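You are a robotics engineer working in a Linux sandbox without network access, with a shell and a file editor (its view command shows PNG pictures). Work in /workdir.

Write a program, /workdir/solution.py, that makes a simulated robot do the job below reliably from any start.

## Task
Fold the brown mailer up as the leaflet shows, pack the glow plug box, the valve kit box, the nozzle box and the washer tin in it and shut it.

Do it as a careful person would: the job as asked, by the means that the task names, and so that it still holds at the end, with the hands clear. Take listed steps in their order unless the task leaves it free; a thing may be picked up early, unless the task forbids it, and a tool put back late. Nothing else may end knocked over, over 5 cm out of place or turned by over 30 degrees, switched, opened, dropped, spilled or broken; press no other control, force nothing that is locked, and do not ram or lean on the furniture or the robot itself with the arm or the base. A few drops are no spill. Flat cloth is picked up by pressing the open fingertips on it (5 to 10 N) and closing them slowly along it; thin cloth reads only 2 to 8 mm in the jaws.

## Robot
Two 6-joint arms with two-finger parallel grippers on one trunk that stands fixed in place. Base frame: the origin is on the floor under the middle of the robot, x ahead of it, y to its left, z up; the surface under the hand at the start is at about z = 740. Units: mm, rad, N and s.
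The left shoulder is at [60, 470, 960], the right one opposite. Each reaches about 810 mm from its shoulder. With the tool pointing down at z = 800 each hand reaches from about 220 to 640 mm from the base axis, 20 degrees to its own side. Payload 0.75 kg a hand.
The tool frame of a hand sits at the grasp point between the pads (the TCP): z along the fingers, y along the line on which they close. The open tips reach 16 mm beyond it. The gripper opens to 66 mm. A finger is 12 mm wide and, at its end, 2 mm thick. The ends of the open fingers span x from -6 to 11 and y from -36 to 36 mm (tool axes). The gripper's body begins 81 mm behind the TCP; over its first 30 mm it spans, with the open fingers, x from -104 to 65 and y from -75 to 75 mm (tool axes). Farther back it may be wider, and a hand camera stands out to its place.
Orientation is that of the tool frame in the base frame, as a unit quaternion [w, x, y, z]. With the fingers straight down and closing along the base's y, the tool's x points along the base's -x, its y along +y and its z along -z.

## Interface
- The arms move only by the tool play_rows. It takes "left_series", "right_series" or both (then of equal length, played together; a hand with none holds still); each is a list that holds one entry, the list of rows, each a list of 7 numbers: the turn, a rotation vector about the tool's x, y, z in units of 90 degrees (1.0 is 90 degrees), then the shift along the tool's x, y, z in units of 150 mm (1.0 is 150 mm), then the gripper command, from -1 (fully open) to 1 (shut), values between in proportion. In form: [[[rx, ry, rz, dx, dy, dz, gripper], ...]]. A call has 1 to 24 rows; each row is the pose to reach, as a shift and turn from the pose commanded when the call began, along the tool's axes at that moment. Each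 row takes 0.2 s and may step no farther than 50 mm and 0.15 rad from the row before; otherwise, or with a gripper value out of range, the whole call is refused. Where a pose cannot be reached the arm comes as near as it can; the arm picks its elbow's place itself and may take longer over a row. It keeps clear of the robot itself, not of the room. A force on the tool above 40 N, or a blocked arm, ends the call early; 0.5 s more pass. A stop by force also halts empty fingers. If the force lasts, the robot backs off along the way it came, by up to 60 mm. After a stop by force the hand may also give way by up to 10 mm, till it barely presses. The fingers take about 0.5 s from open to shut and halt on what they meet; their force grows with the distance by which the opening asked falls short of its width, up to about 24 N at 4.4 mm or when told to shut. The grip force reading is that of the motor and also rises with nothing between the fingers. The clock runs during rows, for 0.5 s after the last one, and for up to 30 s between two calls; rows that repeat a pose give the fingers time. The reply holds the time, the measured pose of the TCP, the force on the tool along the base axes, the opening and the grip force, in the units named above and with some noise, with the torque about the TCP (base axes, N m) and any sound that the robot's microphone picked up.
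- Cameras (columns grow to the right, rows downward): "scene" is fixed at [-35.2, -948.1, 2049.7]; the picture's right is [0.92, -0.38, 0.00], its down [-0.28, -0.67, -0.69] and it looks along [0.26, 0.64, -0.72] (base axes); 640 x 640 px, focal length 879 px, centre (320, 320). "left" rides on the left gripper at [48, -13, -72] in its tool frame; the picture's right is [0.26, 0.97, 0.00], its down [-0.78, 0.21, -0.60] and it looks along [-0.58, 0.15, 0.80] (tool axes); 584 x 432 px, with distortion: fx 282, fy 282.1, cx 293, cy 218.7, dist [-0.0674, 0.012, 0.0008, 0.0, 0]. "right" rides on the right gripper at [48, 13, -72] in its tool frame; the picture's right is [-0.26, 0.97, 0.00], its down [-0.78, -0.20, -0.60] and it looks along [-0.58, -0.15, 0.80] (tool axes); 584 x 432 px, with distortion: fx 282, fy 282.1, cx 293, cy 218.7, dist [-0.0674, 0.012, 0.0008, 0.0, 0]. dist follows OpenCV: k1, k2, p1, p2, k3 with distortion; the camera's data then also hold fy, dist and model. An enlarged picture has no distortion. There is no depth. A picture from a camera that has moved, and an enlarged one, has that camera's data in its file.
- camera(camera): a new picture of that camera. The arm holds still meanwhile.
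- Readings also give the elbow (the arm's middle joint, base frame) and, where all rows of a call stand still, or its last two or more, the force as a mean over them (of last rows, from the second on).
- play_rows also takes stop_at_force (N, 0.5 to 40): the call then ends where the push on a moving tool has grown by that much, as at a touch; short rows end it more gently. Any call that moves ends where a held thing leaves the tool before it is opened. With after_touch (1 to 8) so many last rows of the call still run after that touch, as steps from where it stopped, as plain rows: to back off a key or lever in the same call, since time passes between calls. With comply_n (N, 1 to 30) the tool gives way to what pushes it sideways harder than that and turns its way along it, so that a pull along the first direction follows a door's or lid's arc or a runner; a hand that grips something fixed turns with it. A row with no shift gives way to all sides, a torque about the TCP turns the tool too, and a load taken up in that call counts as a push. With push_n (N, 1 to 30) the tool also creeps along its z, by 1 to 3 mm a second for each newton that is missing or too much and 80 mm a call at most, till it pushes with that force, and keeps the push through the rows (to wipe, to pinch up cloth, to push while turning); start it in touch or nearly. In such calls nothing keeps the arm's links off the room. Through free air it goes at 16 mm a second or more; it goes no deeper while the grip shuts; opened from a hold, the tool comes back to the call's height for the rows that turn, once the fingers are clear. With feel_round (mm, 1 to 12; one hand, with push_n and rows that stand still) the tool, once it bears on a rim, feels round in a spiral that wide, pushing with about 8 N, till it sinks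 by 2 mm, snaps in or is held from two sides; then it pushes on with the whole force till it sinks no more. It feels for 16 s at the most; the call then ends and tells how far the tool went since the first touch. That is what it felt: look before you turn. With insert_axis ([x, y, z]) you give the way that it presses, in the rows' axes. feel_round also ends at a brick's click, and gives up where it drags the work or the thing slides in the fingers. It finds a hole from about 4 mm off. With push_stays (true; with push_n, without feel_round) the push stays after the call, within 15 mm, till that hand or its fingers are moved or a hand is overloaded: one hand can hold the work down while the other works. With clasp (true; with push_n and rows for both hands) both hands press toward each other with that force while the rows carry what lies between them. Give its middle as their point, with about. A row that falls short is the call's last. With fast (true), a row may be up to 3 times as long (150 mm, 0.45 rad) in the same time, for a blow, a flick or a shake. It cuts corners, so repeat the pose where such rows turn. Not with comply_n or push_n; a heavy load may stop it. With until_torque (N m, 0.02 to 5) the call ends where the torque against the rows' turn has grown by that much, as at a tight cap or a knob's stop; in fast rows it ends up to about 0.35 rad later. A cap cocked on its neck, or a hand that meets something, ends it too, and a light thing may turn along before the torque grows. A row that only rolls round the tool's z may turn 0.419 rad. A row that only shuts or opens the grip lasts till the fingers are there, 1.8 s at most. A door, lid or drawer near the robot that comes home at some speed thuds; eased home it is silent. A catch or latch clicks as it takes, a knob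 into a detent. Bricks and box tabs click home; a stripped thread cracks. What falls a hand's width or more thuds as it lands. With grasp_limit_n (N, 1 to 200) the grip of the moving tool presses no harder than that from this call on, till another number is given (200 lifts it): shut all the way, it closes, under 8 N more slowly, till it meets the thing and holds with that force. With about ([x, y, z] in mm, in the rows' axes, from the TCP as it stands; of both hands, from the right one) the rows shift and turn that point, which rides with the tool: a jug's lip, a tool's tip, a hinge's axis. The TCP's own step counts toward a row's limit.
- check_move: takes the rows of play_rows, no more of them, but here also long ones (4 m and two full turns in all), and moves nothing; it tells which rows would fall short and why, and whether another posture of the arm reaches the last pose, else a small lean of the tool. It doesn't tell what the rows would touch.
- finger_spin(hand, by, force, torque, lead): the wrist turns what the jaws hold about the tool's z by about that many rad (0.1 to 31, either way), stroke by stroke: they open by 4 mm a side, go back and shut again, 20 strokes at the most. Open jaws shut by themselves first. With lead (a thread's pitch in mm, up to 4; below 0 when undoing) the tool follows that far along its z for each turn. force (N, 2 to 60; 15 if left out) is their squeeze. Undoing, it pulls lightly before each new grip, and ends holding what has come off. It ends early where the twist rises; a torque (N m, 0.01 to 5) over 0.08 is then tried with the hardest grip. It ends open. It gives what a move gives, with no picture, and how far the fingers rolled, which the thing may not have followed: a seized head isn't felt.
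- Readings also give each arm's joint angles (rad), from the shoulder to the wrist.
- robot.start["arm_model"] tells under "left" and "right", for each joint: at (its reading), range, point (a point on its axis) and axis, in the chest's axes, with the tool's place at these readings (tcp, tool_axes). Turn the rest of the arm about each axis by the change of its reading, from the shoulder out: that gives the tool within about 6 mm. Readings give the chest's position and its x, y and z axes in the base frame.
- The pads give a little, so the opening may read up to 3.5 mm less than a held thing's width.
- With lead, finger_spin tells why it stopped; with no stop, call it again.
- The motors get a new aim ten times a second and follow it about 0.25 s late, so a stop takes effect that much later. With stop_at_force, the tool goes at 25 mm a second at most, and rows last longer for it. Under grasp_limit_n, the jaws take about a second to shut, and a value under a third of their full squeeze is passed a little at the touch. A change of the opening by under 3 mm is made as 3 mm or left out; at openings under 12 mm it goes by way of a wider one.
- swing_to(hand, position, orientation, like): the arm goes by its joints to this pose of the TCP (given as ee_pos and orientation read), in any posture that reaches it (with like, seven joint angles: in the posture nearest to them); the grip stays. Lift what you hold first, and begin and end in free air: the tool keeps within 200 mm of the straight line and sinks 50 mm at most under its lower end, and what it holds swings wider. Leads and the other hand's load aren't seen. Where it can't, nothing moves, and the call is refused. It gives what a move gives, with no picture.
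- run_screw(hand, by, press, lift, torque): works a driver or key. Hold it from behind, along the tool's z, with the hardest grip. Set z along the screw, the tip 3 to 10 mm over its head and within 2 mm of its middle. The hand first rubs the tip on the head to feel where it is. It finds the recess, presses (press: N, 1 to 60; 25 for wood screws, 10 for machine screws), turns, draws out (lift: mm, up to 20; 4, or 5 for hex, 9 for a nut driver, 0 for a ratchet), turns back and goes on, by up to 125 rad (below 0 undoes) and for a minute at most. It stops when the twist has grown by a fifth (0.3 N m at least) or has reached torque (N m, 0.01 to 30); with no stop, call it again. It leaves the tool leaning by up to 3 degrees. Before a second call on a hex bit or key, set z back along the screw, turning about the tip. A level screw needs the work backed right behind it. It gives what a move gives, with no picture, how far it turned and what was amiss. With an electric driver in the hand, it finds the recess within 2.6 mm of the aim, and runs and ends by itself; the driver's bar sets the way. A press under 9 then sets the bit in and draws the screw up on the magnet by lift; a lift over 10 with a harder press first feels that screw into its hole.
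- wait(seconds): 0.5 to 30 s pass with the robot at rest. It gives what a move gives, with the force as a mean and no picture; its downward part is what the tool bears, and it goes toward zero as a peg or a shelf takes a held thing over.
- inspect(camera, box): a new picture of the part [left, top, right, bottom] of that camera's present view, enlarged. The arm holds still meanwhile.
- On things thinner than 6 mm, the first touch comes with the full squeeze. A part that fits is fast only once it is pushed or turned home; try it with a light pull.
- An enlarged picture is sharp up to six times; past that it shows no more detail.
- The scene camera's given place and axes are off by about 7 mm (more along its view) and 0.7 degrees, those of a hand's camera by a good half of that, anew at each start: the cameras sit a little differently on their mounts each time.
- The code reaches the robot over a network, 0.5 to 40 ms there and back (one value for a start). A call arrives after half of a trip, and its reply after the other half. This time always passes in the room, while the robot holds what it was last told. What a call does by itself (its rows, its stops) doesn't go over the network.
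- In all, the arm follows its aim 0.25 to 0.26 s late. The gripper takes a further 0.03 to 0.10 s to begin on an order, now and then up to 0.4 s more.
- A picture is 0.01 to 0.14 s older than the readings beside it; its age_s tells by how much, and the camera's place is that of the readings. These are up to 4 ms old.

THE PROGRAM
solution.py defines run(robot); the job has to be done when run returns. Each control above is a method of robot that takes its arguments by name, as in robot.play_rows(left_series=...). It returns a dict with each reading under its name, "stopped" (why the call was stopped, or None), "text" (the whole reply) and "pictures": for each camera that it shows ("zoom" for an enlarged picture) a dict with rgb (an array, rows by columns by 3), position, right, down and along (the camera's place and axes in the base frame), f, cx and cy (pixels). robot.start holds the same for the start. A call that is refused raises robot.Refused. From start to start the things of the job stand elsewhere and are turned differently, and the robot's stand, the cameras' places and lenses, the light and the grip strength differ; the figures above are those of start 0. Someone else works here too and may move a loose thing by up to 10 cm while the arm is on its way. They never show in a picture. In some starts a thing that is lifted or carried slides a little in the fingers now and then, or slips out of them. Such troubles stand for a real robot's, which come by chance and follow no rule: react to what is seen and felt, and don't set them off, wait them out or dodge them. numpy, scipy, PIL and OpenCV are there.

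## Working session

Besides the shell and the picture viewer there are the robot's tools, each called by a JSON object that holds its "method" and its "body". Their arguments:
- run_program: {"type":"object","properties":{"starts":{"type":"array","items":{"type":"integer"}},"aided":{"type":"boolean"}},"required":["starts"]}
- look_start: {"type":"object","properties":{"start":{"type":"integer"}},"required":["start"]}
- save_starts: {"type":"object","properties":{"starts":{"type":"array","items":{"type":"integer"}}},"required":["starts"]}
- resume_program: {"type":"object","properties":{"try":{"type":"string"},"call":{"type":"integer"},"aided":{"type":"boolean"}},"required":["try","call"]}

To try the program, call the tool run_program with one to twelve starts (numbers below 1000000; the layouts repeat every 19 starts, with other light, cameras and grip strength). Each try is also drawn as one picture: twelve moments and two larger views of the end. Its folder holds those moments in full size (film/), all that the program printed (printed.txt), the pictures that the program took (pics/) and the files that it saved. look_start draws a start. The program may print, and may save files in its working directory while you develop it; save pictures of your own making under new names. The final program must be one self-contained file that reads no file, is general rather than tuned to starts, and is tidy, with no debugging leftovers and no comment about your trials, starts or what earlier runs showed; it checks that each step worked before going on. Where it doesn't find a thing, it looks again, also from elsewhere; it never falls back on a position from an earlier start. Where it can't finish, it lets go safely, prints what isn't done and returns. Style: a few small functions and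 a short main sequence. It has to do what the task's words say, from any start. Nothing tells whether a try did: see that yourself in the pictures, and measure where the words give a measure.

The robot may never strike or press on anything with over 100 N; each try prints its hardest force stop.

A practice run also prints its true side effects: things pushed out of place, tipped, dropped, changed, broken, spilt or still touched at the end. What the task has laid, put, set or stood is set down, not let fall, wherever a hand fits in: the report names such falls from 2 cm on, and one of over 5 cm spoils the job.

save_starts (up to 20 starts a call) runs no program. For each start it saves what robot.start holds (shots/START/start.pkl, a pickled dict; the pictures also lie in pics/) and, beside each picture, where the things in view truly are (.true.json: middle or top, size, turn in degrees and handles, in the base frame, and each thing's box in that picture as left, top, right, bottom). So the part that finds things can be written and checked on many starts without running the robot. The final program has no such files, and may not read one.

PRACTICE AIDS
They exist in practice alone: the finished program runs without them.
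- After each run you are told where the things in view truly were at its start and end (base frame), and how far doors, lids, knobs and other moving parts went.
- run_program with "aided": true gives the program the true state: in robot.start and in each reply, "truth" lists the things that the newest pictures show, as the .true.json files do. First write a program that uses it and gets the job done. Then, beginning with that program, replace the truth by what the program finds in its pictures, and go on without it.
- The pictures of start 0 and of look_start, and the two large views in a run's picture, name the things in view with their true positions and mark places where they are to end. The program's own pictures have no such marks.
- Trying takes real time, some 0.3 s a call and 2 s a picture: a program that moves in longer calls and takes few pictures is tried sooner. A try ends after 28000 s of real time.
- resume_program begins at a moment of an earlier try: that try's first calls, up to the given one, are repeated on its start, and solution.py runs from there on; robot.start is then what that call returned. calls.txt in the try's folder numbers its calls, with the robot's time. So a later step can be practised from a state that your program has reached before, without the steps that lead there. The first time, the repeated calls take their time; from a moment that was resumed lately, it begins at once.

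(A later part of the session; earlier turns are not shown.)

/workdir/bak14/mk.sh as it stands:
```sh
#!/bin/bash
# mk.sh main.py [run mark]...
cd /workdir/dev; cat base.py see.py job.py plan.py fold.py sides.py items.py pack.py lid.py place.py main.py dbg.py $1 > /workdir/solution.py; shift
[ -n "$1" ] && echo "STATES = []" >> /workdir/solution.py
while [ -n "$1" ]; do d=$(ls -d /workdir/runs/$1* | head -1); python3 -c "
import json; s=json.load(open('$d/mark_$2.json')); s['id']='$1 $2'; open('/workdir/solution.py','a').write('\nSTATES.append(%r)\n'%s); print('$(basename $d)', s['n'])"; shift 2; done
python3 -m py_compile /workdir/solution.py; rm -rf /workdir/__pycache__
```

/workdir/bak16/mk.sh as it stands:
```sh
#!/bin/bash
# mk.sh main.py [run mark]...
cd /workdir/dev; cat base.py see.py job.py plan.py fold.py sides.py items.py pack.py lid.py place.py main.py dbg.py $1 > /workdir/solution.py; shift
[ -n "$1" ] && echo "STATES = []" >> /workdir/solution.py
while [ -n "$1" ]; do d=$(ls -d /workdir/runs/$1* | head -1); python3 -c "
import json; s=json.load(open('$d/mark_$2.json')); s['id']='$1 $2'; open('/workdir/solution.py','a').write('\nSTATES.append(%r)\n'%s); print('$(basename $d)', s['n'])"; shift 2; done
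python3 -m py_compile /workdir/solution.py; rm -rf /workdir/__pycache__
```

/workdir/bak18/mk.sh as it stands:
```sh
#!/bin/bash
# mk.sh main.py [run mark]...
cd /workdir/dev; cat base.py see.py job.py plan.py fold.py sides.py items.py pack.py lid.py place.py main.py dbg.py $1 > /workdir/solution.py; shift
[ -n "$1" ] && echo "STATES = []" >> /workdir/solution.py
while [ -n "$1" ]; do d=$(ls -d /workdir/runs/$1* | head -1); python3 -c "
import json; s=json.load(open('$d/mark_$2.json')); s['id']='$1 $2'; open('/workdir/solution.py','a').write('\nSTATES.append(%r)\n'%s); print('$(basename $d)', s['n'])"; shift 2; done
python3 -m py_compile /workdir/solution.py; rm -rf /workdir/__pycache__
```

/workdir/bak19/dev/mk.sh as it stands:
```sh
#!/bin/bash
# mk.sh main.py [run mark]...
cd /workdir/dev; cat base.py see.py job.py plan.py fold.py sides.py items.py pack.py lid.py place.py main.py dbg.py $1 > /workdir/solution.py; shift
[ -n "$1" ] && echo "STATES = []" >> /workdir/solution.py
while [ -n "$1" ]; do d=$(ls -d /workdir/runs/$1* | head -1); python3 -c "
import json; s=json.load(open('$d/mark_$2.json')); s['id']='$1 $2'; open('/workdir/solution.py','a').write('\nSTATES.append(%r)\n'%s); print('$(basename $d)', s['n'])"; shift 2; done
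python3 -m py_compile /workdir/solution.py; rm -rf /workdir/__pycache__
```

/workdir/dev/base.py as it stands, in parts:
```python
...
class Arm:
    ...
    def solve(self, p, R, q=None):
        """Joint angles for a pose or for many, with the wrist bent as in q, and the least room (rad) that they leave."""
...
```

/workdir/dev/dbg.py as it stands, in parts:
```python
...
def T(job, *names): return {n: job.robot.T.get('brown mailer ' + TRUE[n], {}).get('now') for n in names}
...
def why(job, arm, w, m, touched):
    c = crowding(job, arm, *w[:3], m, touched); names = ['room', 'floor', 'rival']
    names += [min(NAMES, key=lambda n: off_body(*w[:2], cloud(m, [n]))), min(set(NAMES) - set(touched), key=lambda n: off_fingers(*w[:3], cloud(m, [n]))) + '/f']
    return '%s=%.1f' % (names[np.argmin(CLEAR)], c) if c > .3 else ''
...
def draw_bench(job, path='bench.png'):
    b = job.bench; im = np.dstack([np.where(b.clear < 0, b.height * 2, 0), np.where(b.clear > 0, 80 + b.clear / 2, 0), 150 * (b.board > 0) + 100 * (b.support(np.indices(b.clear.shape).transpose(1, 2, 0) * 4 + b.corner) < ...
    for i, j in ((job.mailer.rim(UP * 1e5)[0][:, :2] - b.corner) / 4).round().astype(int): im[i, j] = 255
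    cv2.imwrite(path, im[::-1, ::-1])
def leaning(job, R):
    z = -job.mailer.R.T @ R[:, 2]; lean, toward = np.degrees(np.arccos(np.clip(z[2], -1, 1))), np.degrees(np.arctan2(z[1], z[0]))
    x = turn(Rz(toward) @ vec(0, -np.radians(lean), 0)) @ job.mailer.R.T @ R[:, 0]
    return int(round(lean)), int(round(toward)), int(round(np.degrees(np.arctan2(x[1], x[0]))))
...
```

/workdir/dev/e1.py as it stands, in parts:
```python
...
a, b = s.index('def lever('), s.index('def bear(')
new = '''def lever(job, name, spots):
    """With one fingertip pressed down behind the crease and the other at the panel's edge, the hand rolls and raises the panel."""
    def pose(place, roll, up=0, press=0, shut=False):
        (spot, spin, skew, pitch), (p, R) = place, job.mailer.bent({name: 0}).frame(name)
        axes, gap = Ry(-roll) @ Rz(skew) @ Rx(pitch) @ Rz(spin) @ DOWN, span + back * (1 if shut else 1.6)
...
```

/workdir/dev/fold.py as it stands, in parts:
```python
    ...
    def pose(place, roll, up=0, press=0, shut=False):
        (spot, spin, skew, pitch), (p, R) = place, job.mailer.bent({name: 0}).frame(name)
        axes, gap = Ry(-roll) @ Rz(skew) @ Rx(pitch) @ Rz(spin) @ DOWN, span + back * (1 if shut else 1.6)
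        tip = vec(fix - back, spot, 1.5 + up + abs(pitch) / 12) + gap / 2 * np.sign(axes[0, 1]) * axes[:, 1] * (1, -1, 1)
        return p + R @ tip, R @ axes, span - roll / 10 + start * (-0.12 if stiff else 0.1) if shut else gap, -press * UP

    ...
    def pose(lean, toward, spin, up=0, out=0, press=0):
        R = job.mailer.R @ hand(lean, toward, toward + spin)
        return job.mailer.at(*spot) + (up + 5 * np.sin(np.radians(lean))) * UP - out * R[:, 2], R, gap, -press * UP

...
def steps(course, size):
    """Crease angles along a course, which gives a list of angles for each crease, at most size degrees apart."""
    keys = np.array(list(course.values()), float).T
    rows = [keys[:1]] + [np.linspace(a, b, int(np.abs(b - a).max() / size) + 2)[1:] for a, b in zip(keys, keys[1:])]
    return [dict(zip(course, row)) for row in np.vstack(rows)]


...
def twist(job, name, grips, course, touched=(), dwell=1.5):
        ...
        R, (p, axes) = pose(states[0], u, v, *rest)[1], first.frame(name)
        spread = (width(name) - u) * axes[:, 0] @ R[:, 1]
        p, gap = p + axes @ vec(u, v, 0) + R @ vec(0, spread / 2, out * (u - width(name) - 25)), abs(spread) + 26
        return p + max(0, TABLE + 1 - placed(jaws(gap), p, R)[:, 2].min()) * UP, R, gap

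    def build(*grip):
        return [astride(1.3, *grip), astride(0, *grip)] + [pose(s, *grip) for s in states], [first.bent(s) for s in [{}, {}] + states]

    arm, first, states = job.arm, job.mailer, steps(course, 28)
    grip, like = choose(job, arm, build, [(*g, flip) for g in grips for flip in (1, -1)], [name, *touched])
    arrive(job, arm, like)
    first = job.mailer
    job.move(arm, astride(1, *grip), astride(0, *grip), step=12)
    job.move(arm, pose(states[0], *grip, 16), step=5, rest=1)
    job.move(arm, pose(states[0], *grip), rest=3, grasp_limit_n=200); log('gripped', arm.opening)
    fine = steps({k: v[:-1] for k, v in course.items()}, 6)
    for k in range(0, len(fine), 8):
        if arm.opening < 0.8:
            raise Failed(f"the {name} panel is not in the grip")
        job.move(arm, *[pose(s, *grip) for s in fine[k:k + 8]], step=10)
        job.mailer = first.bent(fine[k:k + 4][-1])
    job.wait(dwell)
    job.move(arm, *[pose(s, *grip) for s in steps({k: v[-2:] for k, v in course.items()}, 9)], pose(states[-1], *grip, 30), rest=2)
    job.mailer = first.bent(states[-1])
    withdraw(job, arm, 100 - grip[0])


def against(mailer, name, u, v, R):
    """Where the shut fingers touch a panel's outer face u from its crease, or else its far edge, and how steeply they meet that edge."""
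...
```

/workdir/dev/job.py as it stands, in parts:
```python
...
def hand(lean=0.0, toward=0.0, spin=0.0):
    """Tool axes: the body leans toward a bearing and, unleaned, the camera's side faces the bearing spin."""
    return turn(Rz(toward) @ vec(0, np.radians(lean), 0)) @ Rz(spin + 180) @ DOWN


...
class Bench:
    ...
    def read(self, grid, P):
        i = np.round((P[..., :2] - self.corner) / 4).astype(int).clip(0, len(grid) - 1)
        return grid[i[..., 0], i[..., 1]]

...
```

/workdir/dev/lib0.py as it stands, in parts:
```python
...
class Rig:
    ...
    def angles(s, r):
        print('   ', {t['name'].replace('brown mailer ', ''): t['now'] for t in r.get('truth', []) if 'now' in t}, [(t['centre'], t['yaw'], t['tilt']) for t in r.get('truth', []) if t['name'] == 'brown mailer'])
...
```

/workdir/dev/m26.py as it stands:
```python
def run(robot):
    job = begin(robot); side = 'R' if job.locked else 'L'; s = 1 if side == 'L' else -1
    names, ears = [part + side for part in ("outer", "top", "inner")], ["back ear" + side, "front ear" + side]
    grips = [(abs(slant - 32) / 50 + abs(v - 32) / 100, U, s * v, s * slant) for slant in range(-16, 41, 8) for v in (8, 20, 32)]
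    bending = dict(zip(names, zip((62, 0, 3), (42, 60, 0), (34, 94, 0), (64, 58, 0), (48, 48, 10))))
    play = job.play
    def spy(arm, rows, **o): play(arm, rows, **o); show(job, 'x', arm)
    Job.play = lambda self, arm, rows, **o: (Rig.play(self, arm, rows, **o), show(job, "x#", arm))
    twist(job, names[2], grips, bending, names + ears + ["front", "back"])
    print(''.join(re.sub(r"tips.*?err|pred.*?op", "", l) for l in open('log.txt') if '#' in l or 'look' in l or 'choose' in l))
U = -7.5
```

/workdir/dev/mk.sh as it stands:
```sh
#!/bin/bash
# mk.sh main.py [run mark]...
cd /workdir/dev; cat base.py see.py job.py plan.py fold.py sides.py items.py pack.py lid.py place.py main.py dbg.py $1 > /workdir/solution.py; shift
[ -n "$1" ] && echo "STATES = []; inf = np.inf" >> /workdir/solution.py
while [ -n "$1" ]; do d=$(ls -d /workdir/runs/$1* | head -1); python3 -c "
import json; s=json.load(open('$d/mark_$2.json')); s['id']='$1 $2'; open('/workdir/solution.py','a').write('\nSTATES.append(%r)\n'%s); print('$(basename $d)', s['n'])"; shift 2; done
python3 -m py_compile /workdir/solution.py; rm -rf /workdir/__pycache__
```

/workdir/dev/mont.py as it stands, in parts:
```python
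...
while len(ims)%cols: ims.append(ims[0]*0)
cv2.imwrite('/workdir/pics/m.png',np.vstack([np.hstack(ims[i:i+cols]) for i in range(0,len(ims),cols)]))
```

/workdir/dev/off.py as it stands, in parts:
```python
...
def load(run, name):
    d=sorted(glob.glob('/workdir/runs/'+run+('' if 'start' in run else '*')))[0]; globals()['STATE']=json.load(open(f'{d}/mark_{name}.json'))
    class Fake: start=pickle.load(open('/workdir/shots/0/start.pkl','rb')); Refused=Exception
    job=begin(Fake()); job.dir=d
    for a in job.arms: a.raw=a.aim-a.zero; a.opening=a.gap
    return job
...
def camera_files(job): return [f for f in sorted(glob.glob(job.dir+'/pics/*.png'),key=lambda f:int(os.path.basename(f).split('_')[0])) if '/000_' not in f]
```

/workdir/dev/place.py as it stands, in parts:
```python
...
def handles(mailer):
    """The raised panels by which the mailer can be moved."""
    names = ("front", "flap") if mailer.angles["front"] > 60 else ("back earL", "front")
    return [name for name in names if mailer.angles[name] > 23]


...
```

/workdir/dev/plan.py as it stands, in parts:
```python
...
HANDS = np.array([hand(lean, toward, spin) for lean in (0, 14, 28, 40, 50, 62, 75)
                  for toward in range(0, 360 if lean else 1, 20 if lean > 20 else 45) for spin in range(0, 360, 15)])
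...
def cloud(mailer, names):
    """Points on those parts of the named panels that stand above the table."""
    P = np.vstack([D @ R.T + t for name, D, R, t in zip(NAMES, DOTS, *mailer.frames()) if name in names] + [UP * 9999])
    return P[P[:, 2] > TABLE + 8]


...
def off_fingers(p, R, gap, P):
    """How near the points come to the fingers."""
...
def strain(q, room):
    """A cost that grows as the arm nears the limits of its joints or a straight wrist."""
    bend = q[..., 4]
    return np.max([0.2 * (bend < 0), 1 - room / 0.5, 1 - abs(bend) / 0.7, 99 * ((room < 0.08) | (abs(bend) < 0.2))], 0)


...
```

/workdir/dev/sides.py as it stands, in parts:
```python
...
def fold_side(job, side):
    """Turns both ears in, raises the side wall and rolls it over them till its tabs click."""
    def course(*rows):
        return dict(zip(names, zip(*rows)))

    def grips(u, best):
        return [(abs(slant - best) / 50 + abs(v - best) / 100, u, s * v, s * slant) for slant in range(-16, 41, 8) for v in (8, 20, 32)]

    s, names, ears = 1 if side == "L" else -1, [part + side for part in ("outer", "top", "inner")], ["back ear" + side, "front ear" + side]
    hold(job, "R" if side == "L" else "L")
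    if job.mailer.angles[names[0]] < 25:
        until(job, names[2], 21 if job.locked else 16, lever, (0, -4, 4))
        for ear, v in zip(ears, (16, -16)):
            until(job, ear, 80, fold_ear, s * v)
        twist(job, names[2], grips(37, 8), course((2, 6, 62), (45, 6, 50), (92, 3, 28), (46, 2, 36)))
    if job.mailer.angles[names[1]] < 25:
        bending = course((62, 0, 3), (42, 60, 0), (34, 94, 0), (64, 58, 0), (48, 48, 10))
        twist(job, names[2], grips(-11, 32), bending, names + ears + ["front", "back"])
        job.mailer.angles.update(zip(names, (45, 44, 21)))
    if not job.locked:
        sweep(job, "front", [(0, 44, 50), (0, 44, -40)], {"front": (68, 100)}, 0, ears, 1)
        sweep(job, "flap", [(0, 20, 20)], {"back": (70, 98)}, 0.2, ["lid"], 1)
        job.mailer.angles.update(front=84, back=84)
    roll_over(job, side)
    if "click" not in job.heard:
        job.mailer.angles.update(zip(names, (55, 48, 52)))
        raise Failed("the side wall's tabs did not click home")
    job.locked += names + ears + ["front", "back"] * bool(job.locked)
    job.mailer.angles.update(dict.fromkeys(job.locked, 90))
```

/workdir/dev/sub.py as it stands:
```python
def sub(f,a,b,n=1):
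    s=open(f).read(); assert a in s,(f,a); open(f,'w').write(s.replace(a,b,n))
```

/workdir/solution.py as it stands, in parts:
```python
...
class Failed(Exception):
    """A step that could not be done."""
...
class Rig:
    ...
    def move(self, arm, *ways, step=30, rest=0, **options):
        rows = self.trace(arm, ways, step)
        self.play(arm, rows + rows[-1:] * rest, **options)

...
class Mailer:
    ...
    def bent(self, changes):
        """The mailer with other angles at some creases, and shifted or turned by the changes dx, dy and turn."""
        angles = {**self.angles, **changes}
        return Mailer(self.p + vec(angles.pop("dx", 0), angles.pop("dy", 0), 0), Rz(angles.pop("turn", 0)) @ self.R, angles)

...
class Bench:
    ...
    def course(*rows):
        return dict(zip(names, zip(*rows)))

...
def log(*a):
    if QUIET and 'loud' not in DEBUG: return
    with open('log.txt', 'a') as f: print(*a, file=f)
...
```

{"method": "resume_program", "body": {"try": "111_start139", "call": 502, "aided": true}}

```text
start 139: the program ran to its end; ended at 1233 s after 14 calls; force stops 0; side effects: mailer left roll is still touched; picture: runs/114_start139/film.png
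truly, at the start (base frame, mm): brown mailer middle [377.0, 210.0, 741.0], turned -71.0 degrees; glow plug box middle [332.0, -144.0, 762.0], turned 107.0 degrees; brown mailer inside top [381.0, 211.0, 743.0], turned -71.0 degrees; valve kit box middle [402.0, -158.0, 761.0], turned 107.0 degrees; nozzle box middle [516.0, -138.0, 762.0], turned 101.0 degrees; washer tin middle [449.0, -72.0, 761.0], turned 104.0 degrees; brown mailer front wall middle [299.0, 182.0, 741.0], turned to 0.0 degrees (shut 90.0, open 0.0); brown mailer right front ear middle [337.0, 75.0, 741.0], turned to -0.0 degrees (shut 90.0, open 0.0); brown mailer right outer wall middle [417.0, 94.0, 741.0], turned to -0.0 degrees (shut 90.0, open 0.0); brown mailer right wall top middle [428.0, 63.0, 741.0], turned to 0.0 degrees (shut 90.0, open 0.0); brown mailer left front ear middle [263.0, 290.0, 741.0], turned to -0.0 degrees (shut 90.0, open 0.0); spares board middle [422.0, -122.0, 746.0], turned 104.0 degrees; brown mailer back wall middle [456.0, 237.0, 741.0], turned to -0.0 degrees (shut 90.0, open 0.0); brown mailer right inner wall middle [438.0, 33.0, 741.0], turned to 0.0 degrees (shut 90.0, open 0.0); brown mailer left outer wall middle [337.0, 325.0, 741.0], turned to -0.0 degrees (shut 90.0, open 0.0); brown mailer right back ear middle [491.0, 129.0, 741.0], turned to 0.0 degrees (shut 90.0, open 0.0)
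truly, at the end (base frame, mm): brown mailer middle [379.0, 161.0, 742.0], turned 79.0 degrees; glow plug box middle [332.0, -144.0, 762.0], turned 107.0 degrees; brown mailer inside top [375.0, 161.0, 743.0], turned 79.0 degrees; valve kit box middle [402.0, -158.0, 761.0], turned 107.0 degrees; nozzle box middle [516.0, -138.0, 762.0], turned 101.0 degrees; washer tin middle [449.0, -72.0, 761.0], turned 104.0 degrees; brown mailer left wall top middle [361.0, 72.0, 799.0], turned to 95.1 degrees (shut 90.0, open 0.0); brown mailer left outer wall middle [361.0, 69.0, 771.0], turned to 89.5 degrees (shut 90.0, open 0.0); brown mailer left inner wall middle [362.0, 76.0, 770.0], turned to 84.1 degrees (shut 90.0, open 0.0); brown mailer left front ear middle [392.0, 66.0, 770.0], turned to 89.5 degrees (shut 90.0, open 0.0); brown mailer left lid wing middle [328.0, 88.0, 853.0], turned to 93.5 degrees (shut 90.0, open 0.0); brown mailer right inner wall middle [403.0, 282.0, 819.0], turned to 19.6 degrees (shut 90.0, open 0.0); brown mailer right lid wing middle [343.0, 273.0, 853.0], turned to 1.1 degrees (shut 90.0, open 0.0); brown mailer front wall middle [432.0, 150.0, 770.0], turned to 88.5 degrees (shut 90.0, open 0.0); brown mailer lid middle [322.0, 172.0, 852.0], turned to -0.6 degrees (shut 90.0, open 0.0); brown mailer right wall top middle [404.0, 290.0, 788.0], turned to 40.3 degrees (shut 90.0, open 0.0)
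truly, parts that move: brown mailer front wall turns from 90 (shut) to 0 (open) degrees: 0 at the start, 0 to 88.5 on the way, 88.5 at the end; brown mailer right front ear turns from 90 (shut) to 0 (open) degrees: -0 at the start, -0 to 98.2 on the way, 98.2 at the end; brown mailer right outer wall turns from 90 (shut) to 0 (open) degrees: -0 at the start, -0 to 65 on the way, 47.9 at the end; brown mailer right wall top turns from 90 (shut) to 0 (open) degrees: 0 at the start, -1.8 to 77.2 on the way, 40.3 at the end; brown mailer left front ear turns from 90 (shut) to 0 (open) degrees: -0 at the start, -0 to 89.5 on the way, 89.5 at the end; brown mailer back wall turns from 90 (shut) to 0 (open) degrees: -0 at the start, -0 to 88.5 on the way, 88.5 at the end; brown mailer right inner wall turns from 90 (shut) to 0 (open) degrees: 0 at the start, 0 to 27.7 on the way, 19.6 at the end; brown mailer left outer wall turns from 90 (shut) to 0 (open) degrees: -0 at the start, -0 to 89.5 on the way, 89.5 at the end
   #503 LWT=95 LOW=90 LIW=84 LFE=90 LLW=94 RIW=28 FW=88 x=379 y=162 z=744 yaw=169 tilt=2 nox=516 noy=-138 noz=762 vax=402 vay=-158 vaz=761 glx=332 gly=-144 glz=762 wax=449 way=-72 waz=761
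choose 1.04 [-7.5, -20, 0, 1]
   #505 BW=88
x# 1214.4  [-1.1 -0.4  2. ] F [-9.3  0.  -1. ]  65.9 0.0
look 0.66 102 [-4.6  3.2 -0.4] -0.3
   #507 ROW=48 RFE=98 RBE=90
x# 1217.3  [-0.7  0.8  1. ] F [-2.  -0.4  3.2]  42.2 0.0
   #508 ROW=56
x# 1218.5  [-1.3 -0.  -0.3] F [ 2.  -0.9 -5.5]  15.6 0.2
   #509 RIW=10 RWT=-2 ROW=63
x# 1220.1  [-1.4  0.8  0.4] F [-1.  -0.6 -0.6]  2.3 24.9
   #510 RIW=13 RWT=23 z=741 tilt=0
x# 1222.2  [-0.8  8.7  3.4] F [ 7.2 -0.1  4.3]  4.4 24.9
   #511 RIW=10 RWT=77 ROW=37
x# 1224.4  [-0.9 -1.3  2.2] F [ 8.2 -5.   4.7]  2.5 25.2
   #512 RWT=58 ROW=60
x# 1226.5  [-1.  -1.6  1.5] F [ 2.4 -3.2  0.1]  2.5 25.2
   #513 RWT=53 ROW=64
x# 1227.3  [-0.8 -0.8  1.6] F [ 0.4 -1.1 -3.8]  2.5 25.7
   #515 RIW=20 RWT=40 ROW=48
x# 1231.7  [-0.6  1.5  0.7] F [-8.3  4.3 -4. ]  30.4 0.0
x# 1233.2  [ 0.2 -0.2  2.1] F [ 0.4 -0.5 -4.7]  30.4 0.0
```

```bash
cd /workdir/dev; sed -i 's/^U = .*/U = -1.5/' m26.py; ./mk.sh m26.py 111_start139 502
```

```text
111_start139 502
```

{"method": "resume_program", "body": {"try": "111_start139", "call": 502, "aided": true}}

```text
start 139: the program ran to its end; ended at 1233 s after 14 calls; force stops 0; side effects: mailer left roll is still touched; picture: runs/115_start139/film.png
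truly, at the start (base frame, mm): brown mailer middle [377.0, 210.0, 741.0], turned -71.0 degrees; glow plug box middle [332.0, -144.0, 762.0], turned 107.0 degrees; brown mailer inside top [381.0, 211.0, 743.0], turned -71.0 degrees; valve kit box middle [402.0, -158.0, 761.0], turned 107.0 degrees; nozzle box middle [516.0, -138.0, 762.0], turned 101.0 degrees; washer tin middle [449.0, -72.0, 761.0], turned 104.0 degrees; brown mailer front wall middle [299.0, 182.0, 741.0], turned to 0.0 degrees (shut 90.0, open 0.0); brown mailer right front ear middle [337.0, 75.0, 741.0], turned to -0.0 degrees (shut 90.0, open 0.0); brown mailer right outer wall middle [417.0, 94.0, 741.0], turned to -0.0 degrees (shut 90.0, open 0.0); brown mailer right wall top middle [428.0, 63.0, 741.0], turned to 0.0 degrees (shut 90.0, open 0.0); brown mailer left front ear middle [263.0, 290.0, 741.0], turned to -0.0 degrees (shut 90.0, open 0.0); spares board middle [422.0, -122.0, 746.0], turned 104.0 degrees; brown mailer back wall middle [456.0, 237.0, 741.0], turned to -0.0 degrees (shut 90.0, open 0.0); brown mailer right inner wall middle [438.0, 33.0, 741.0], turned to 0.0 degrees (shut 90.0, open 0.0); brown mailer left outer wall middle [337.0, 325.0, 741.0], turned to -0.0 degrees (shut 90.0, open 0.0); brown mailer right back ear middle [491.0, 129.0, 741.0], turned to 0.0 degrees (shut 90.0, open 0.0)
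truly, at the end (base frame, mm): brown mailer middle [379.0, 161.0, 742.0], turned 79.0 degrees; glow plug box middle [332.0, -144.0, 762.0], turned 107.0 degrees; brown mailer inside top [375.0, 162.0, 743.0], turned 79.0 degrees; valve kit box middle [402.0, -158.0, 761.0], turned 107.0 degrees; nozzle box middle [516.0, -138.0, 762.0], turned 101.0 degrees; washer tin middle [449.0, -72.0, 761.0], turned 104.0 degrees; brown mailer left wall top middle [361.0, 72.0, 799.0], turned to 95.1 degrees (shut 90.0, open 0.0); brown mailer left outer wall middle [361.0, 69.0, 771.0], turned to 89.5 degrees (shut 90.0, open 0.0); brown mailer left inner wall middle [362.0, 76.0, 770.0], turned to 84.2 degrees (shut 90.0, open 0.0); brown mailer left front ear middle [392.0, 66.0, 770.0], turned to 89.5 degrees (shut 90.0, open 0.0); brown mailer left lid wing middle [327.0, 88.0, 853.0], turned to 93.5 degrees (shut 90.0, open 0.0); brown mailer right inner wall middle [403.0, 287.0, 820.0], turned to 20.1 degrees (shut 90.0, open 0.0); brown mailer right lid wing middle [342.0, 273.0, 853.0], turned to 1.1 degrees (shut 90.0, open 0.0); brown mailer front wall middle [432.0, 150.0, 771.0], turned to 88.5 degrees (shut 90.0, open 0.0); brown mailer lid middle [322.0, 171.0, 852.0], turned to -0.6 degrees (shut 90.0, open 0.0); brown mailer right wall top middle [404.0, 291.0, 789.0], turned to 31.2 degrees (shut 90.0, open 0.0)
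truly, parts that move: brown mailer front wall turns from 90 (shut) to 0 (open) degrees: 0 at the start, 0 to 88.5 on the way, 88.5 at the end; brown mailer right front ear turns from 90 (shut) to 0 (open) degrees: -0 at the start, -0 to 98.2 on the way, 98.2 at the end; brown mailer right outer wall turns from 90 (shut) to 0 (open) degrees: -0 at the start, -0 to 68.9 on the way, 47.8 at the end; brown mailer right wall top turns from 90 (shut) to 0 (open) degrees: 0 at the start, -2.6 to 60.9 on the way, 31.2 at the end; brown mailer left front ear turns from 90 (shut) to 0 (open) degrees: -0 at the start, -0 to 89.5 on the way, 89.5 at the end; brown mailer back wall turns from 90 (shut) to 0 (open) degrees: -0 at the start, -0 to 88.5 on the way, 88.5 at the end; brown mailer right inner wall turns from 90 (shut) to 0 (open) degrees: 0 at the start, 0 to 27.7 on the way, 20.1 at the end; brown mailer left outer wall turns from 90 (shut) to 0 (open) degrees: -0 at the start, -0 to 89.8 on the way, 89.5 at the end
   #503 LWT=95 LOW=90 LIW=84 LFE=90 LLW=94 RIW=28 FW=88 x=379 y=162 z=744 yaw=169 tilt=2 nox=516 noy=-138 noz=762 vax=402 vay=-158 vaz=761 glx=332 gly=-144 glz=762 wax=449 way=-72 waz=761
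choose 1.04 [-1.5, -20, 0, 1]
   #505 BW=88
x# 1214.5  [-0.6  0.5  1.9] F [-9.3  0.1 -1. ]  65.9 0.0
look 0.65 101 [-4.6  3.1 -0.4] -0.4
   #507 ROW=48 RFE=98 RBE=90
x# 1217.4  [-0.7  0.6  0.7] F [-0.8 -0.6  3.2]  41.2 0.0
   #508 ROW=56
x# 1218.5  [-1.3 -0.   0.1] F [ 1.7 -1.2 -5.3]  15.6 0.2
   #509 RIW=10 RWT=-3 ROW=62
x# 1219.9  [-1.5  0.3  0.6] F [-0.7 -0.9 -0.5]  2.3 25.2
   #510 RIW=16 RWT=23 ROW=56
x# 1222.1  [-0.7  2.   1.6] F [ 6.9 -2.   3.7]  2.7 25.3
   #511 RIW=20 RWT=61 ROW=44 z=741 tilt=0
x# 1224.2  [-0.7 -0.4  2.6] F [ 7.  -3.9  6.1]  2.9 24.5
   #512 RIW=15 RWT=49 ROW=65
x# 1226.5  [-0.4  0.2  0.1] F [ 0.5 -1.4 -0.7]  2.5 24.9
   #513 RWT=46 ROW=69
x# 1227.2  [-0.5 -0.1 -0.2] F [ 0.5 -1.6 -0.1]  2.5 24.7
   #514 RIW=13
   #515 RIW=20 RWT=31 ROW=48
x# 1231.6  [-0.1  1.5  0.5] F [-8.1  4.4 -3.8]  30.4 0.0
x# 1233.1  [1.  0.1 2.7] F [ 0.4 -0.6 -4.8]  30.4 0.0
```

```bash
cd /workdir/dev; python3 - <<'E'
from sub import sub
sub('fold.py','''    arm, first, states = job.arm, job.mailer, steps(course, 28)
''','''    def follow(part):
        if arm.opening < 0.8:
            raise Failed(f"the {name} panel is not in the grip")
        job.move(arm, *[pose(s, *grip) for s in part], step=10)
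        job.mailer = first.bent(part[:4][-1])

    arm, first, states, fine = job.arm, job.mailer, steps(course, 28), steps({k: v[:-1] for k, v in course.items()}, 6)
''')
sub('fold.py','''    job.move(arm, pose(states[0], *grip, 16), step=5, rest=1)
    job.move(arm, pose(states[0], *grip), rest=3, grasp_limit_n=200); log('gripped', arm.opening)
    fine = steps({k: v[:-1] for k, v in course.items()}, 6)
    for k in range(0, len(fine), 8):
        if arm.opening < 0.8:
            raise Failed(f"the {name} panel is not in the grip")
        job.move(arm, *[pose(s, *grip) for s in fine[k:k + 8]], step=10)
        job.mailer = first.bent(fine[k:k + 4][-1])
''','''    while True:
        job.move(arm, pose(states[0], *grip, 16), step=5, rest=1)
        job.move(arm, pose(states[0], *grip), rest=3, grasp_limit_n=200); log('gripped', arm.opening)
        follow(fine[:8]); log('bent', arm.opening)
        if grip[0] > -6 or arm.opening < 3.8:
            break
        # Fingertips that reach across the crease are prised apart by it, so they take a shallower grip.
        job.move(arm, pose(states[0], *grip), pose(states[0], *grip, 16), step=10, rest=1)
        grip[0] += 2.6
    for k in range(8, len(fine), 8):
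        follow(fine[k:k + 8])
''')
E
sed -i 's/^U = .*/U = -10.5/' m26.py; ./mk.sh m26.py 111_start139 502; grep -n "while True" -A3 ../solution.py | head
```

```text
111_start139 502
1037:    while True:
1038-        job.move(arm, pose(states[0], *grip, 16), step=5, rest=1)
1039-        job.move(arm, pose(states[0], *grip), rest=3, grasp_limit_n=200); log('gripped', arm.opening)
1040-        follow(fine[:8]); log('bent', arm.opening)
```

{"method": "resume_program", "body": {"try": "111_start139", "call": 502, "aided": true}}

```text
start 139: the program ran to its end; ended at 1240 s after 18 calls; force stops 0; side effects: mailer left roll is still touched; picture: runs/116_start139/film.png
truly, at the start (base frame, mm): brown mailer middle [377.0, 210.0, 741.0], turned -71.0 degrees; glow plug box middle [332.0, -144.0, 762.0], turned 107.0 degrees; brown mailer inside top [381.0, 211.0, 743.0], turned -71.0 degrees; valve kit box middle [402.0, -158.0, 761.0], turned 107.0 degrees; nozzle box middle [516.0, -138.0, 762.0], turned 101.0 degrees; washer tin middle [449.0, -72.0, 761.0], turned 104.0 degrees; brown mailer front wall middle [299.0, 182.0, 741.0], turned to 0.0 degrees (shut 90.0, open 0.0); brown mailer right front ear middle [337.0, 75.0, 741.0], turned to -0.0 degrees (shut 90.0, open 0.0); brown mailer right outer wall middle [417.0, 94.0, 741.0], turned to -0.0 degrees (shut 90.0, open 0.0); brown mailer right wall top middle [428.0, 63.0, 741.0], turned to 0.0 degrees (shut 90.0, open 0.0); brown mailer left front ear middle [263.0, 290.0, 741.0], turned to -0.0 degrees (shut 90.0, open 0.0); spares board middle [422.0, -122.0, 746.0], turned 104.0 degrees; brown mailer back wall middle [456.0, 237.0, 741.0], turned to -0.0 degrees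 (shut 90.0, open 0.0); brown mailer right inner wall middle [438.0, 33.0, 741.0], turned to 0.0 degrees (shut 90.0, open 0.0); brown mailer left outer wall middle [337.0, 325.0, 741.0], turned to -0.0 degrees (shut 90.0, open 0.0); brown mailer right back ear middle [491.0, 129.0, 741.0], turned to 0.0 degrees (shut 90.0, open 0.0)
truly, at the end (base frame, mm): brown mailer middle [379.0, 160.0, 741.0], turned 78.0 degrees; glow plug box middle [332.0, -144.0, 762.0], turned 107.0 degrees; brown mailer inside top [376.0, 161.0, 743.0], turned 78.0 degrees; valve kit box middle [402.0, -158.0, 761.0], turned 107.0 degrees; nozzle box middle [516.0, -138.0, 762.0], turned 101.0 degrees; washer tin middle [449.0, -72.0, 761.0], turned 104.0 degrees; brown mailer left wall top middle [361.0, 72.0, 799.0], turned to 95.1 degrees (shut 90.0, open 0.0); brown mailer left outer wall middle [361.0, 69.0, 771.0], turned to 89.5 degrees (shut 90.0, open 0.0); brown mailer left inner wall middle [362.0, 76.0, 770.0], turned to 84.2 degrees (shut 90.0, open 0.0); brown mailer left front ear middle [392.0, 66.0, 770.0], turned to 89.5 degrees (shut 90.0, open 0.0); brown mailer left lid wing middle [328.0, 89.0, 853.0], turned to 93.5 degrees (shut 90.0, open 0.0); brown mailer right inner wall middle [404.0, 281.0, 818.0], turned to 18.3 degrees (shut 90.0, open 0.0); brown mailer right lid wing middle [345.0, 273.0, 853.0], turned to 1.1 degrees (shut 90.0, open 0.0); brown mailer front wall middle [433.0, 149.0, 770.0], turned to 88.5 degrees (shut 90.0, open 0.0); brown mailer right wall top middle [406.0, 290.0, 788.0], turned to 42.2 degrees (shut 90.0, open 0.0); brown mailer lid middle [323.0, 172.0, 852.0], turned to -0.6 degrees (shut 90.0, open 0.0)
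truly, parts that move: brown mailer front wall turns from 90 (shut) to 0 (open) degrees: 0 at the start, 0 to 88.5 on the way, 88.5 at the end; brown mailer right front ear turns from 90 (shut) to 0 (open) degrees: -0 at the start, -0 to 98.2 on the way, 98.2 at the end; brown mailer right outer wall turns from 90 (shut) to 0 (open) degrees: -0 at the start, -0 to 66.9 on the way, 47.9 at the end; brown mailer right wall top turns from 90 (shut) to 0 (open) degrees: 0 at the start, -5.2 to 79.7 on the way, 42.2 at the end; brown mailer left front ear turns from 90 (shut) to 0 (open) degrees: -0 at the start, -0 to 89.5 on the way, 89.5 at the end; brown mailer back wall turns from 90 (shut) to 0 (open) degrees: -0 at the start, -0 to 88.5 on the way, 88.5 at the end; brown mailer right inner wall turns from 90 (shut) to 0 (open) degrees: 0 at the start, 0 to 27.7 on the way, 18.3 at the end; brown mailer left outer wall turns from 90 (shut) to 0 (open) degrees: -0 at the start, -0 to 89.5 on the way, 89.5 at the end
   #503 LWT=95 LOW=90 LIW=84 LFE=90 LLW=94 RIW=28 FW=88 x=379 y=162 z=744 yaw=169 tilt=2 nox=516 noy=-138 noz=762 vax=402 vay=-158 vaz=761 glx=332 gly=-144 glz=762 wax=449 way=-72 waz=761
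choose 1.04 [-10.5, -20, 0, 1]
   #505 BW=88
x# 1214.5  [-0.7  0.2  1.8] F [-8.9  0.1 -0.8]  65.9 0.0
look 0.66 101 [-4.7  3.2 -0.4] -0.2
   #507 ROW=48 RFE=98 RBE=90
x# 1217.4  [-0.1  0.8  0.4] F [-0.1 -0.6  3.1]  43.1 0.0
   #508 ROW=56
x# 1218.5  [-0.7  0.5 -0.1] F [ 1.2 -1.2 -4.9]  15.6 0.5
   #509 RIW=14 RWT=-5 ROW=63
x# 1219.9  [-0.8  1.3  0.6] F [ 0.9 -0.6 -0.6]  2.1 25.2
   #510 RIW=21 RWT=10 ROW=67 z=741 tilt=0
x# 1222.0  [-0.1 14.9  4.4] F [7.  1.6 5.7]  5.1 25.3
   #511 RWT=-1 ROW=57
x# 1224.0  [ 1.  -0.3 -0.9] F [-2.3  0.1  3.1]  15.6 0.2
x# 1225.0  [ 2.  -0.4 -0.3] F [-7.7  1.6 -4.2]  15.6 0.1
   #513 RIW=8 RWT=1 ROW=62
x# 1226.5  [ 2.  -1.4 -0.5] F [-6.6  1.4 -0.5]  2.3 24.3
   #514 RWT=33 ROW=54
x# 1228.8  [1.5 2.6 2. ] F [10.8 -4.   7.4]  3.4 25.2
   #515 RWT=80 ROW=36
x# 1231.0  [ 1.2 -1.1  1.6] F [ 8.4 -4.6  3.5]  2.5 26.1
   #516 RWT=59 ROW=60
x# 1233.2  [ 1.3 -0.7  1.6] F [ 1.5 -1.1  0.5]  2.5 25.0
   #517 RWT=55 ROW=63
x# 1233.9  [ 1.4 -1.9  1.5] F [ 1.9 -1.5 -4.3]  2.5 24.5
   #519 RIW=18 RWT=42 ROW=48
x# 1238.3  [-0.2 -0.5  0.4] F [-8.4  4.5 -4. ]  30.4 0.1
x# 1239.9  [ 0.5 -0.9  1.3] F [ 1.4 -1.1 -4.5]  30.4 0.1
```

```bash
cd /workdir/dev; sed -i 's/grips(-11, 32)/grips(-10.5, 32)/' sides.py; cd ../runs; for f in 11[01]_*/log.txt 107_*/log.txt; do awk -v f=$f '/mark s5/{g=1} g&&/^here/{h=$0} g&&/^thread/{print substr(f,10,3), substr(h,1,36), substr($0,1,110); exit}' $f; done 2>/dev/null; sed -n 276,284p 111_start138/calls.txt | cut -c1-200
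```

```text
129 here [371.  324.8 740. ] -18 2.62999 thread 9.4 [(0.3, 28, 18, 153), (0.6, 40, 38, 168), (0.4, 40, 58, -177), (0.3, 40, 78, -147), (0.2, 40, 98, -1
138 here [423.   24.1 740. ] -39 3.12229 thread 22.58 [(2.9, 50, 119, 9), (7.1, 40, 139, -6), (4.2, 40, 139, 9), (1.7, 40, 139, 9), (1.3, 40, 139, 9), 
139 here [454.8 194.1 740. ] -20 2.58400 thread 10.15 [(1.6, 40, 100, 140), (1.8, 40, 100, 140), (1.4, 40, 100, 155), (1.0, 40, 100, 170), (0.7, 40, 10
140 here [419.2 182.6 740. ] -17 2.78350 thread 8.34 [(1.3, 40, 97, 137), (1.5, 40, 97, 137), (1.2, 40, 97, 152), (0.8, 40, 97, 167), (0.4, 40, 97, -17
141 here [421.1 193.  740. ] -19 1.39373 thread 9.47 [(1.2, 40, 99, -146), (1.4, 40, 99, -146), (1.1, 40, 99, -131), (0.8, 40, 99, -131), (0.4, 40, 99,
142 here [422.1 204.2 740. ] -27 1.74448 thread 11.71 [(1.6, 40, 107, -48), (1.8, 40, 107, -48), (1.5, 40, 107, -33), (1.0, 40, 107, -33), (0.8, 40, 12
143 here [419.7 177.9 740. ] -35 2.25624 thread 13.2 [(2.0, 50, 115, -10), (3.1, 40, 115, -25), (1.5, 40, 115, -25), (1.3, 40, 135, 5), (0.9, 40, 135, 
144 here [456.3 148.4 740. ] -18 1.37613 thread 12.93 [(1.5, 40, 98, -132), (1.9, 40, 98, -132), (1.3, 40, 98, -132), (1.2, 40, 98, -117), (0.6, 40, 98
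146 here [386.4 270.8 740. ] -11 2.05030 thread 10.49 [(0.7, 28, 71, 176), (0.8, 40, 71, 176), (0.5, 40, 71, -169), (0.2, 40, 71, -154), (0.1, 40, 91, 
148 here [370.  318.1 740. ] -20 2.57738 thread 7.52 [(1.1, 28, 80, -145), (1.2, 40, 80, -145), (0.9, 40, 80, -145), (0.6, 40, 80, -130), (0.2, 40, 80,
150 here [433.5 263.8 740. ] -46 1.11185 thread 18.69 [(4.2, 50, 126, -44), (5.9, 40, 126, -59), (2.4, 40, 126, -59), (1.5, 40, 126, -59), (1.2, 40, 12
156 here [417.7 274.4 740. ] -20 1.39443 thread 9.05 [(1.3, 40, 100, -145), (1.4, 40, 100, -145), (1.2, 40, 100, -130), (0.8, 40, 100, -115), (0.5, 40,
110 here [426.9 261.8 740. ] -47 1.76687 thread 17.57 [(3.6, 28, 107, -133), (4.8, 28, 107, -133), (2.3, 28, 107, -118), (1.5, 28, 127, -103), (1.2, 40
112 here [427.2 258.1 740. ] -46 2.90206 thread 18.56 [(4.2, 50, 127, -28), (5.9, 40, 127, -28), (2.8, 40, 127, -28), (1.6, 40, 127, -28), (1.2, 40, 12
113 here [428.8 257.  740. ] -26 2.27077 thread 14.79 [(2.1, 28, 86, -49), (3.0, 28, 86, -49), (1.8, 28, 106, -19), (1.2, 40, 106, -4), (0.7, 40, 106, 
114 here [420.4 187.9 740. ] -30 1.79474 thread 10.43 [(1.7, 50, 110, 0), (2.9, 40, 110, -15), (1.5, 40, 110, -15), (1.1, 40, 110, -15), (0.8, 40, 110,
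115 here [443.  124.9 740. ] -37 1.83733 thread 14.6 [(2.9, 50, 117, 7), (4.2, 40, 117, -8), (1.9, 40, 117, -8), (1.5, 40, 117, -8), (1.1, 40, 117, -8)
117 here [440. 187. 740.] -30 1.82960063 thread 11.2 [(1.8, 40, 110, -135), (2.1, 40, 110, -135), (1.6, 40, 110, -120), (1.3, 40, 110, -105), (0.9, 40,
118 here [419.1 276.9 740. ] -20 1.65951 thread 9.0 [(1.3, 40, 100, -145), (1.5, 40, 100, -145), (1.2, 40, 100, -130), (0.9, 40, 100, -115), (0.5, 40, 
119 here [416.3  10.2 740. ] -36 1.94624 thread 19.66 [(2.8, 50, 116, 6), (6.6, 40, 136, 6), (2.0, 40, 116, -9), (1.6, 40, 116, 6), (1.2, 40, 116, 6), 
120 here [455.3 205.7 740. ] -20 2.41849 thread 10.6 [(1.7, 40, 100, 140), (1.8, 40, 100, 140), (1.5, 40, 100, 155), (1.1, 40, 100, 170), (0.7, 40, 100
123 here [417.9 246.2 740. ] -22 2.16194 thread 9.52 [(1.6, 40, 102, 142), (1.8, 40, 102, 142), (1.3, 40, 102, 157), (0.9, 40, 102, 172), (0.5, 40, 102
125 here [420.1 172.8 740. ] -29 1.76995 thread 10.57 [(2.0, 40, 89, -31), (2.0, 40, 89, -31), (1.6, 40, 89, -16), (1.1, 40, 89, -16), (0.7, 40, 89, -1
276 704.2 s play_rows
277 706.5 s play_rows
278 706.5 s camera
279 709.2 s play_rows
280 714.5 s play_rows
281 716.5 s play_rows
282 720.0 s wait
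283 722.4 s play_rows
284 723.5 s play_rows
```

```bash
cd /workdir/dev; cat > t138.py <<'E'
exec(open('off.py').read())
job=load('111_start138','275'); draw_bench(job,'/workdir/pics/b.png'); im=cv2.imread('/workdir/pics/b.png'); 
m=job.mailer; print(m.p,m.bearing,{k:round(v) for k,v in m.angles.items() if abs(v)>1})
calls=open(job.dir+'/calls.txt').read().split('\n'); cams=[int(c.split()[0]) for c in calls if 'camera' in c or 'inspect' in c]; pics=camera_files(job)
fs=[pics[len(pics)-len(cams)+cams.index(n)] for n in (277,285)]; print(fs)
cv2.imwrite('/workdir/pics/m.png',np.hstack([cv2.resize(im,(432,432))]+[cv2.imread(f) for f in fs]))
for a in (-14,0):
    mm=m.bent({'back earL':a}); R=m.R@hand(40,139,-6+180) 
    for R in HANDS:
        if leaning(job,R)==(40,139,-6) or leaning(job,R)==(40,139,9):
            p,steep=against(mm,'back earL',41,16,R); q,room=job.left.solve(p,R)
            print(a,m.R.T@(p-m.p),'steep',steep,'strain',strain(q,room),q,'rub',off_fingers(p,R,0,cloud(mm,['back earL'])),why(job,job.left,(p,R,0),mm,['back earL']))
E
timeout 100 python3 t138.py
```

```text
[423.   24.1 740. ] -39.26036074134072 {'front': 75, 'back': 84, 'lid': -1, 'innerL': 19}Traceback (most recent call last):
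  File "/workdir/dev/t138.py", line 5, in <module>
    fs=[pics[len(pics)-len(cams)+cams.index(n)] for n in (277,285)]; print(fs)
                                 ~~~~~~~~~~^^^
ValueError: 277 is not in list
```

View /workdir/pics/m.png

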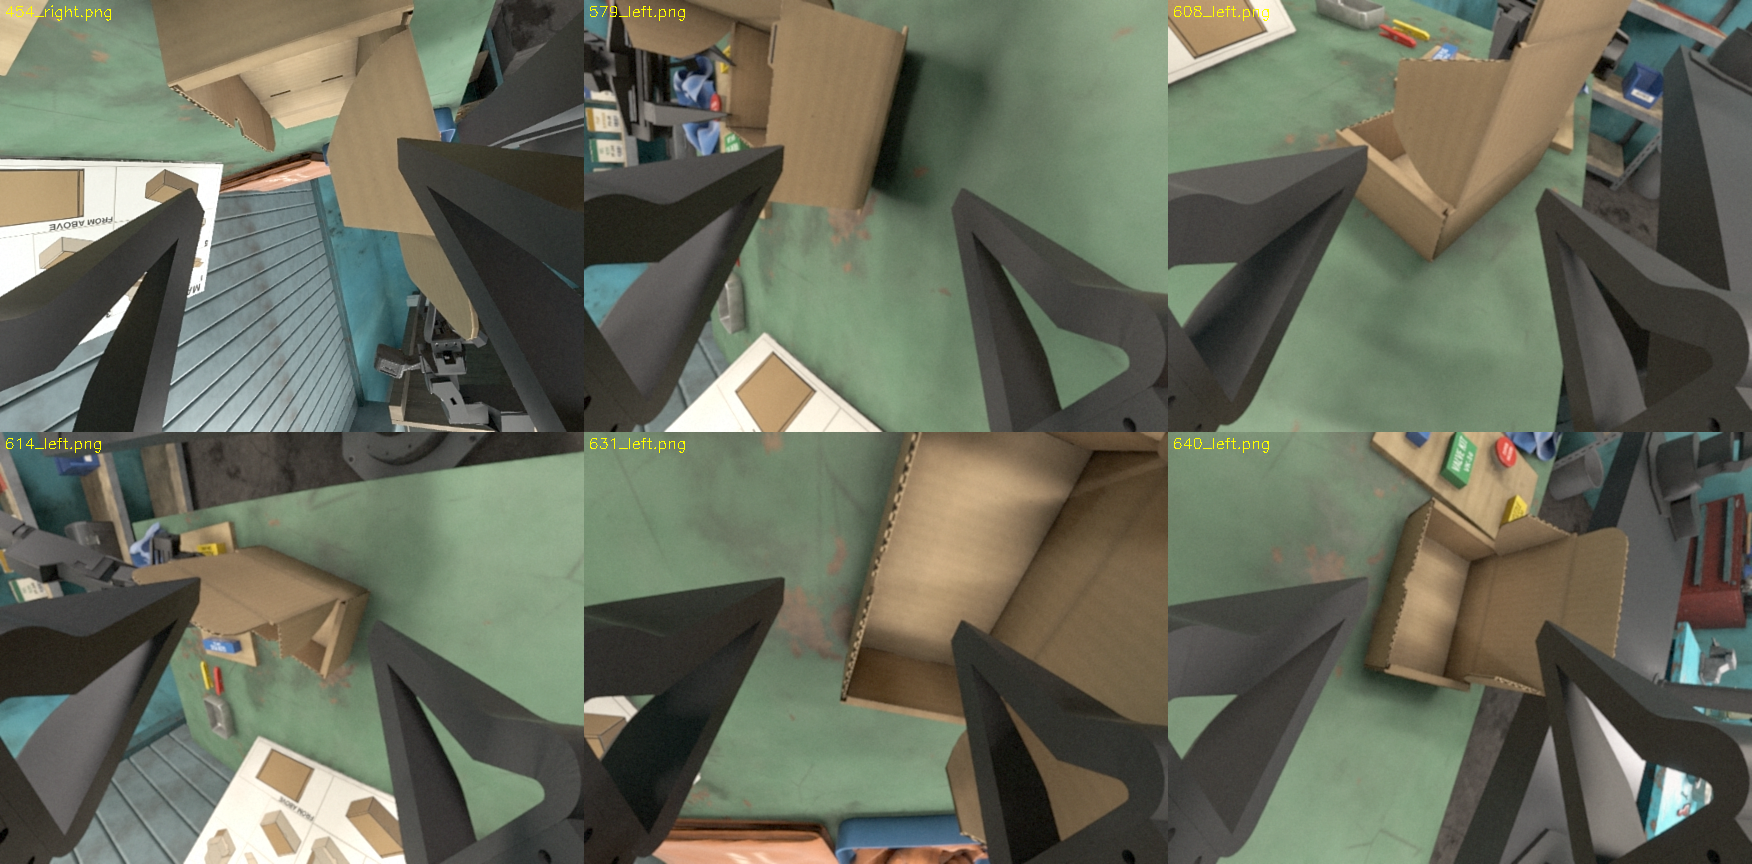

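```bash
cd /workdir/dev; sed -i 's/(277,285)/(278,286)/' t138.py; timeout 100 python3 t138.py
```

```text
[423.   24.1 740. ] -39.26036074134072 {'front': 75, 'back': 84, 'lid': -1, 'innerL': 19}
['/workdir/runs/111_start138/pics/321_left.png', '/workdir/runs/111_start138/pics/329_left.png']
-14 [ 80.9 143.   11.8] steep 1.7897126086128674 strain 0.6319060920307371 [0.5 1.  1.1 0.8 0.8 2.3] rub 1.3876419 innerL=0.4
-14 [ 81.2 143.6  11.8] steep 1.7893537749233686 strain 0.6327394669830135 [0.5 1.  1.  0.8 0.8 2.6] rub 1.1886296 wingL=1.2
0 [ 68.5 144.9  13.1] steep 1.5453665133336616 strain 0.5428898057189921 [0.5 1.  1.1 0.9 0.8 2.2] rub 1.7780217 
0 [ 68.9 145.5  13. ] steep 1.5450076796441625 strain 0.5435194619153259 [0.5 1.  1.1 0.9 0.8 2.5] rub 1.3863301 
```

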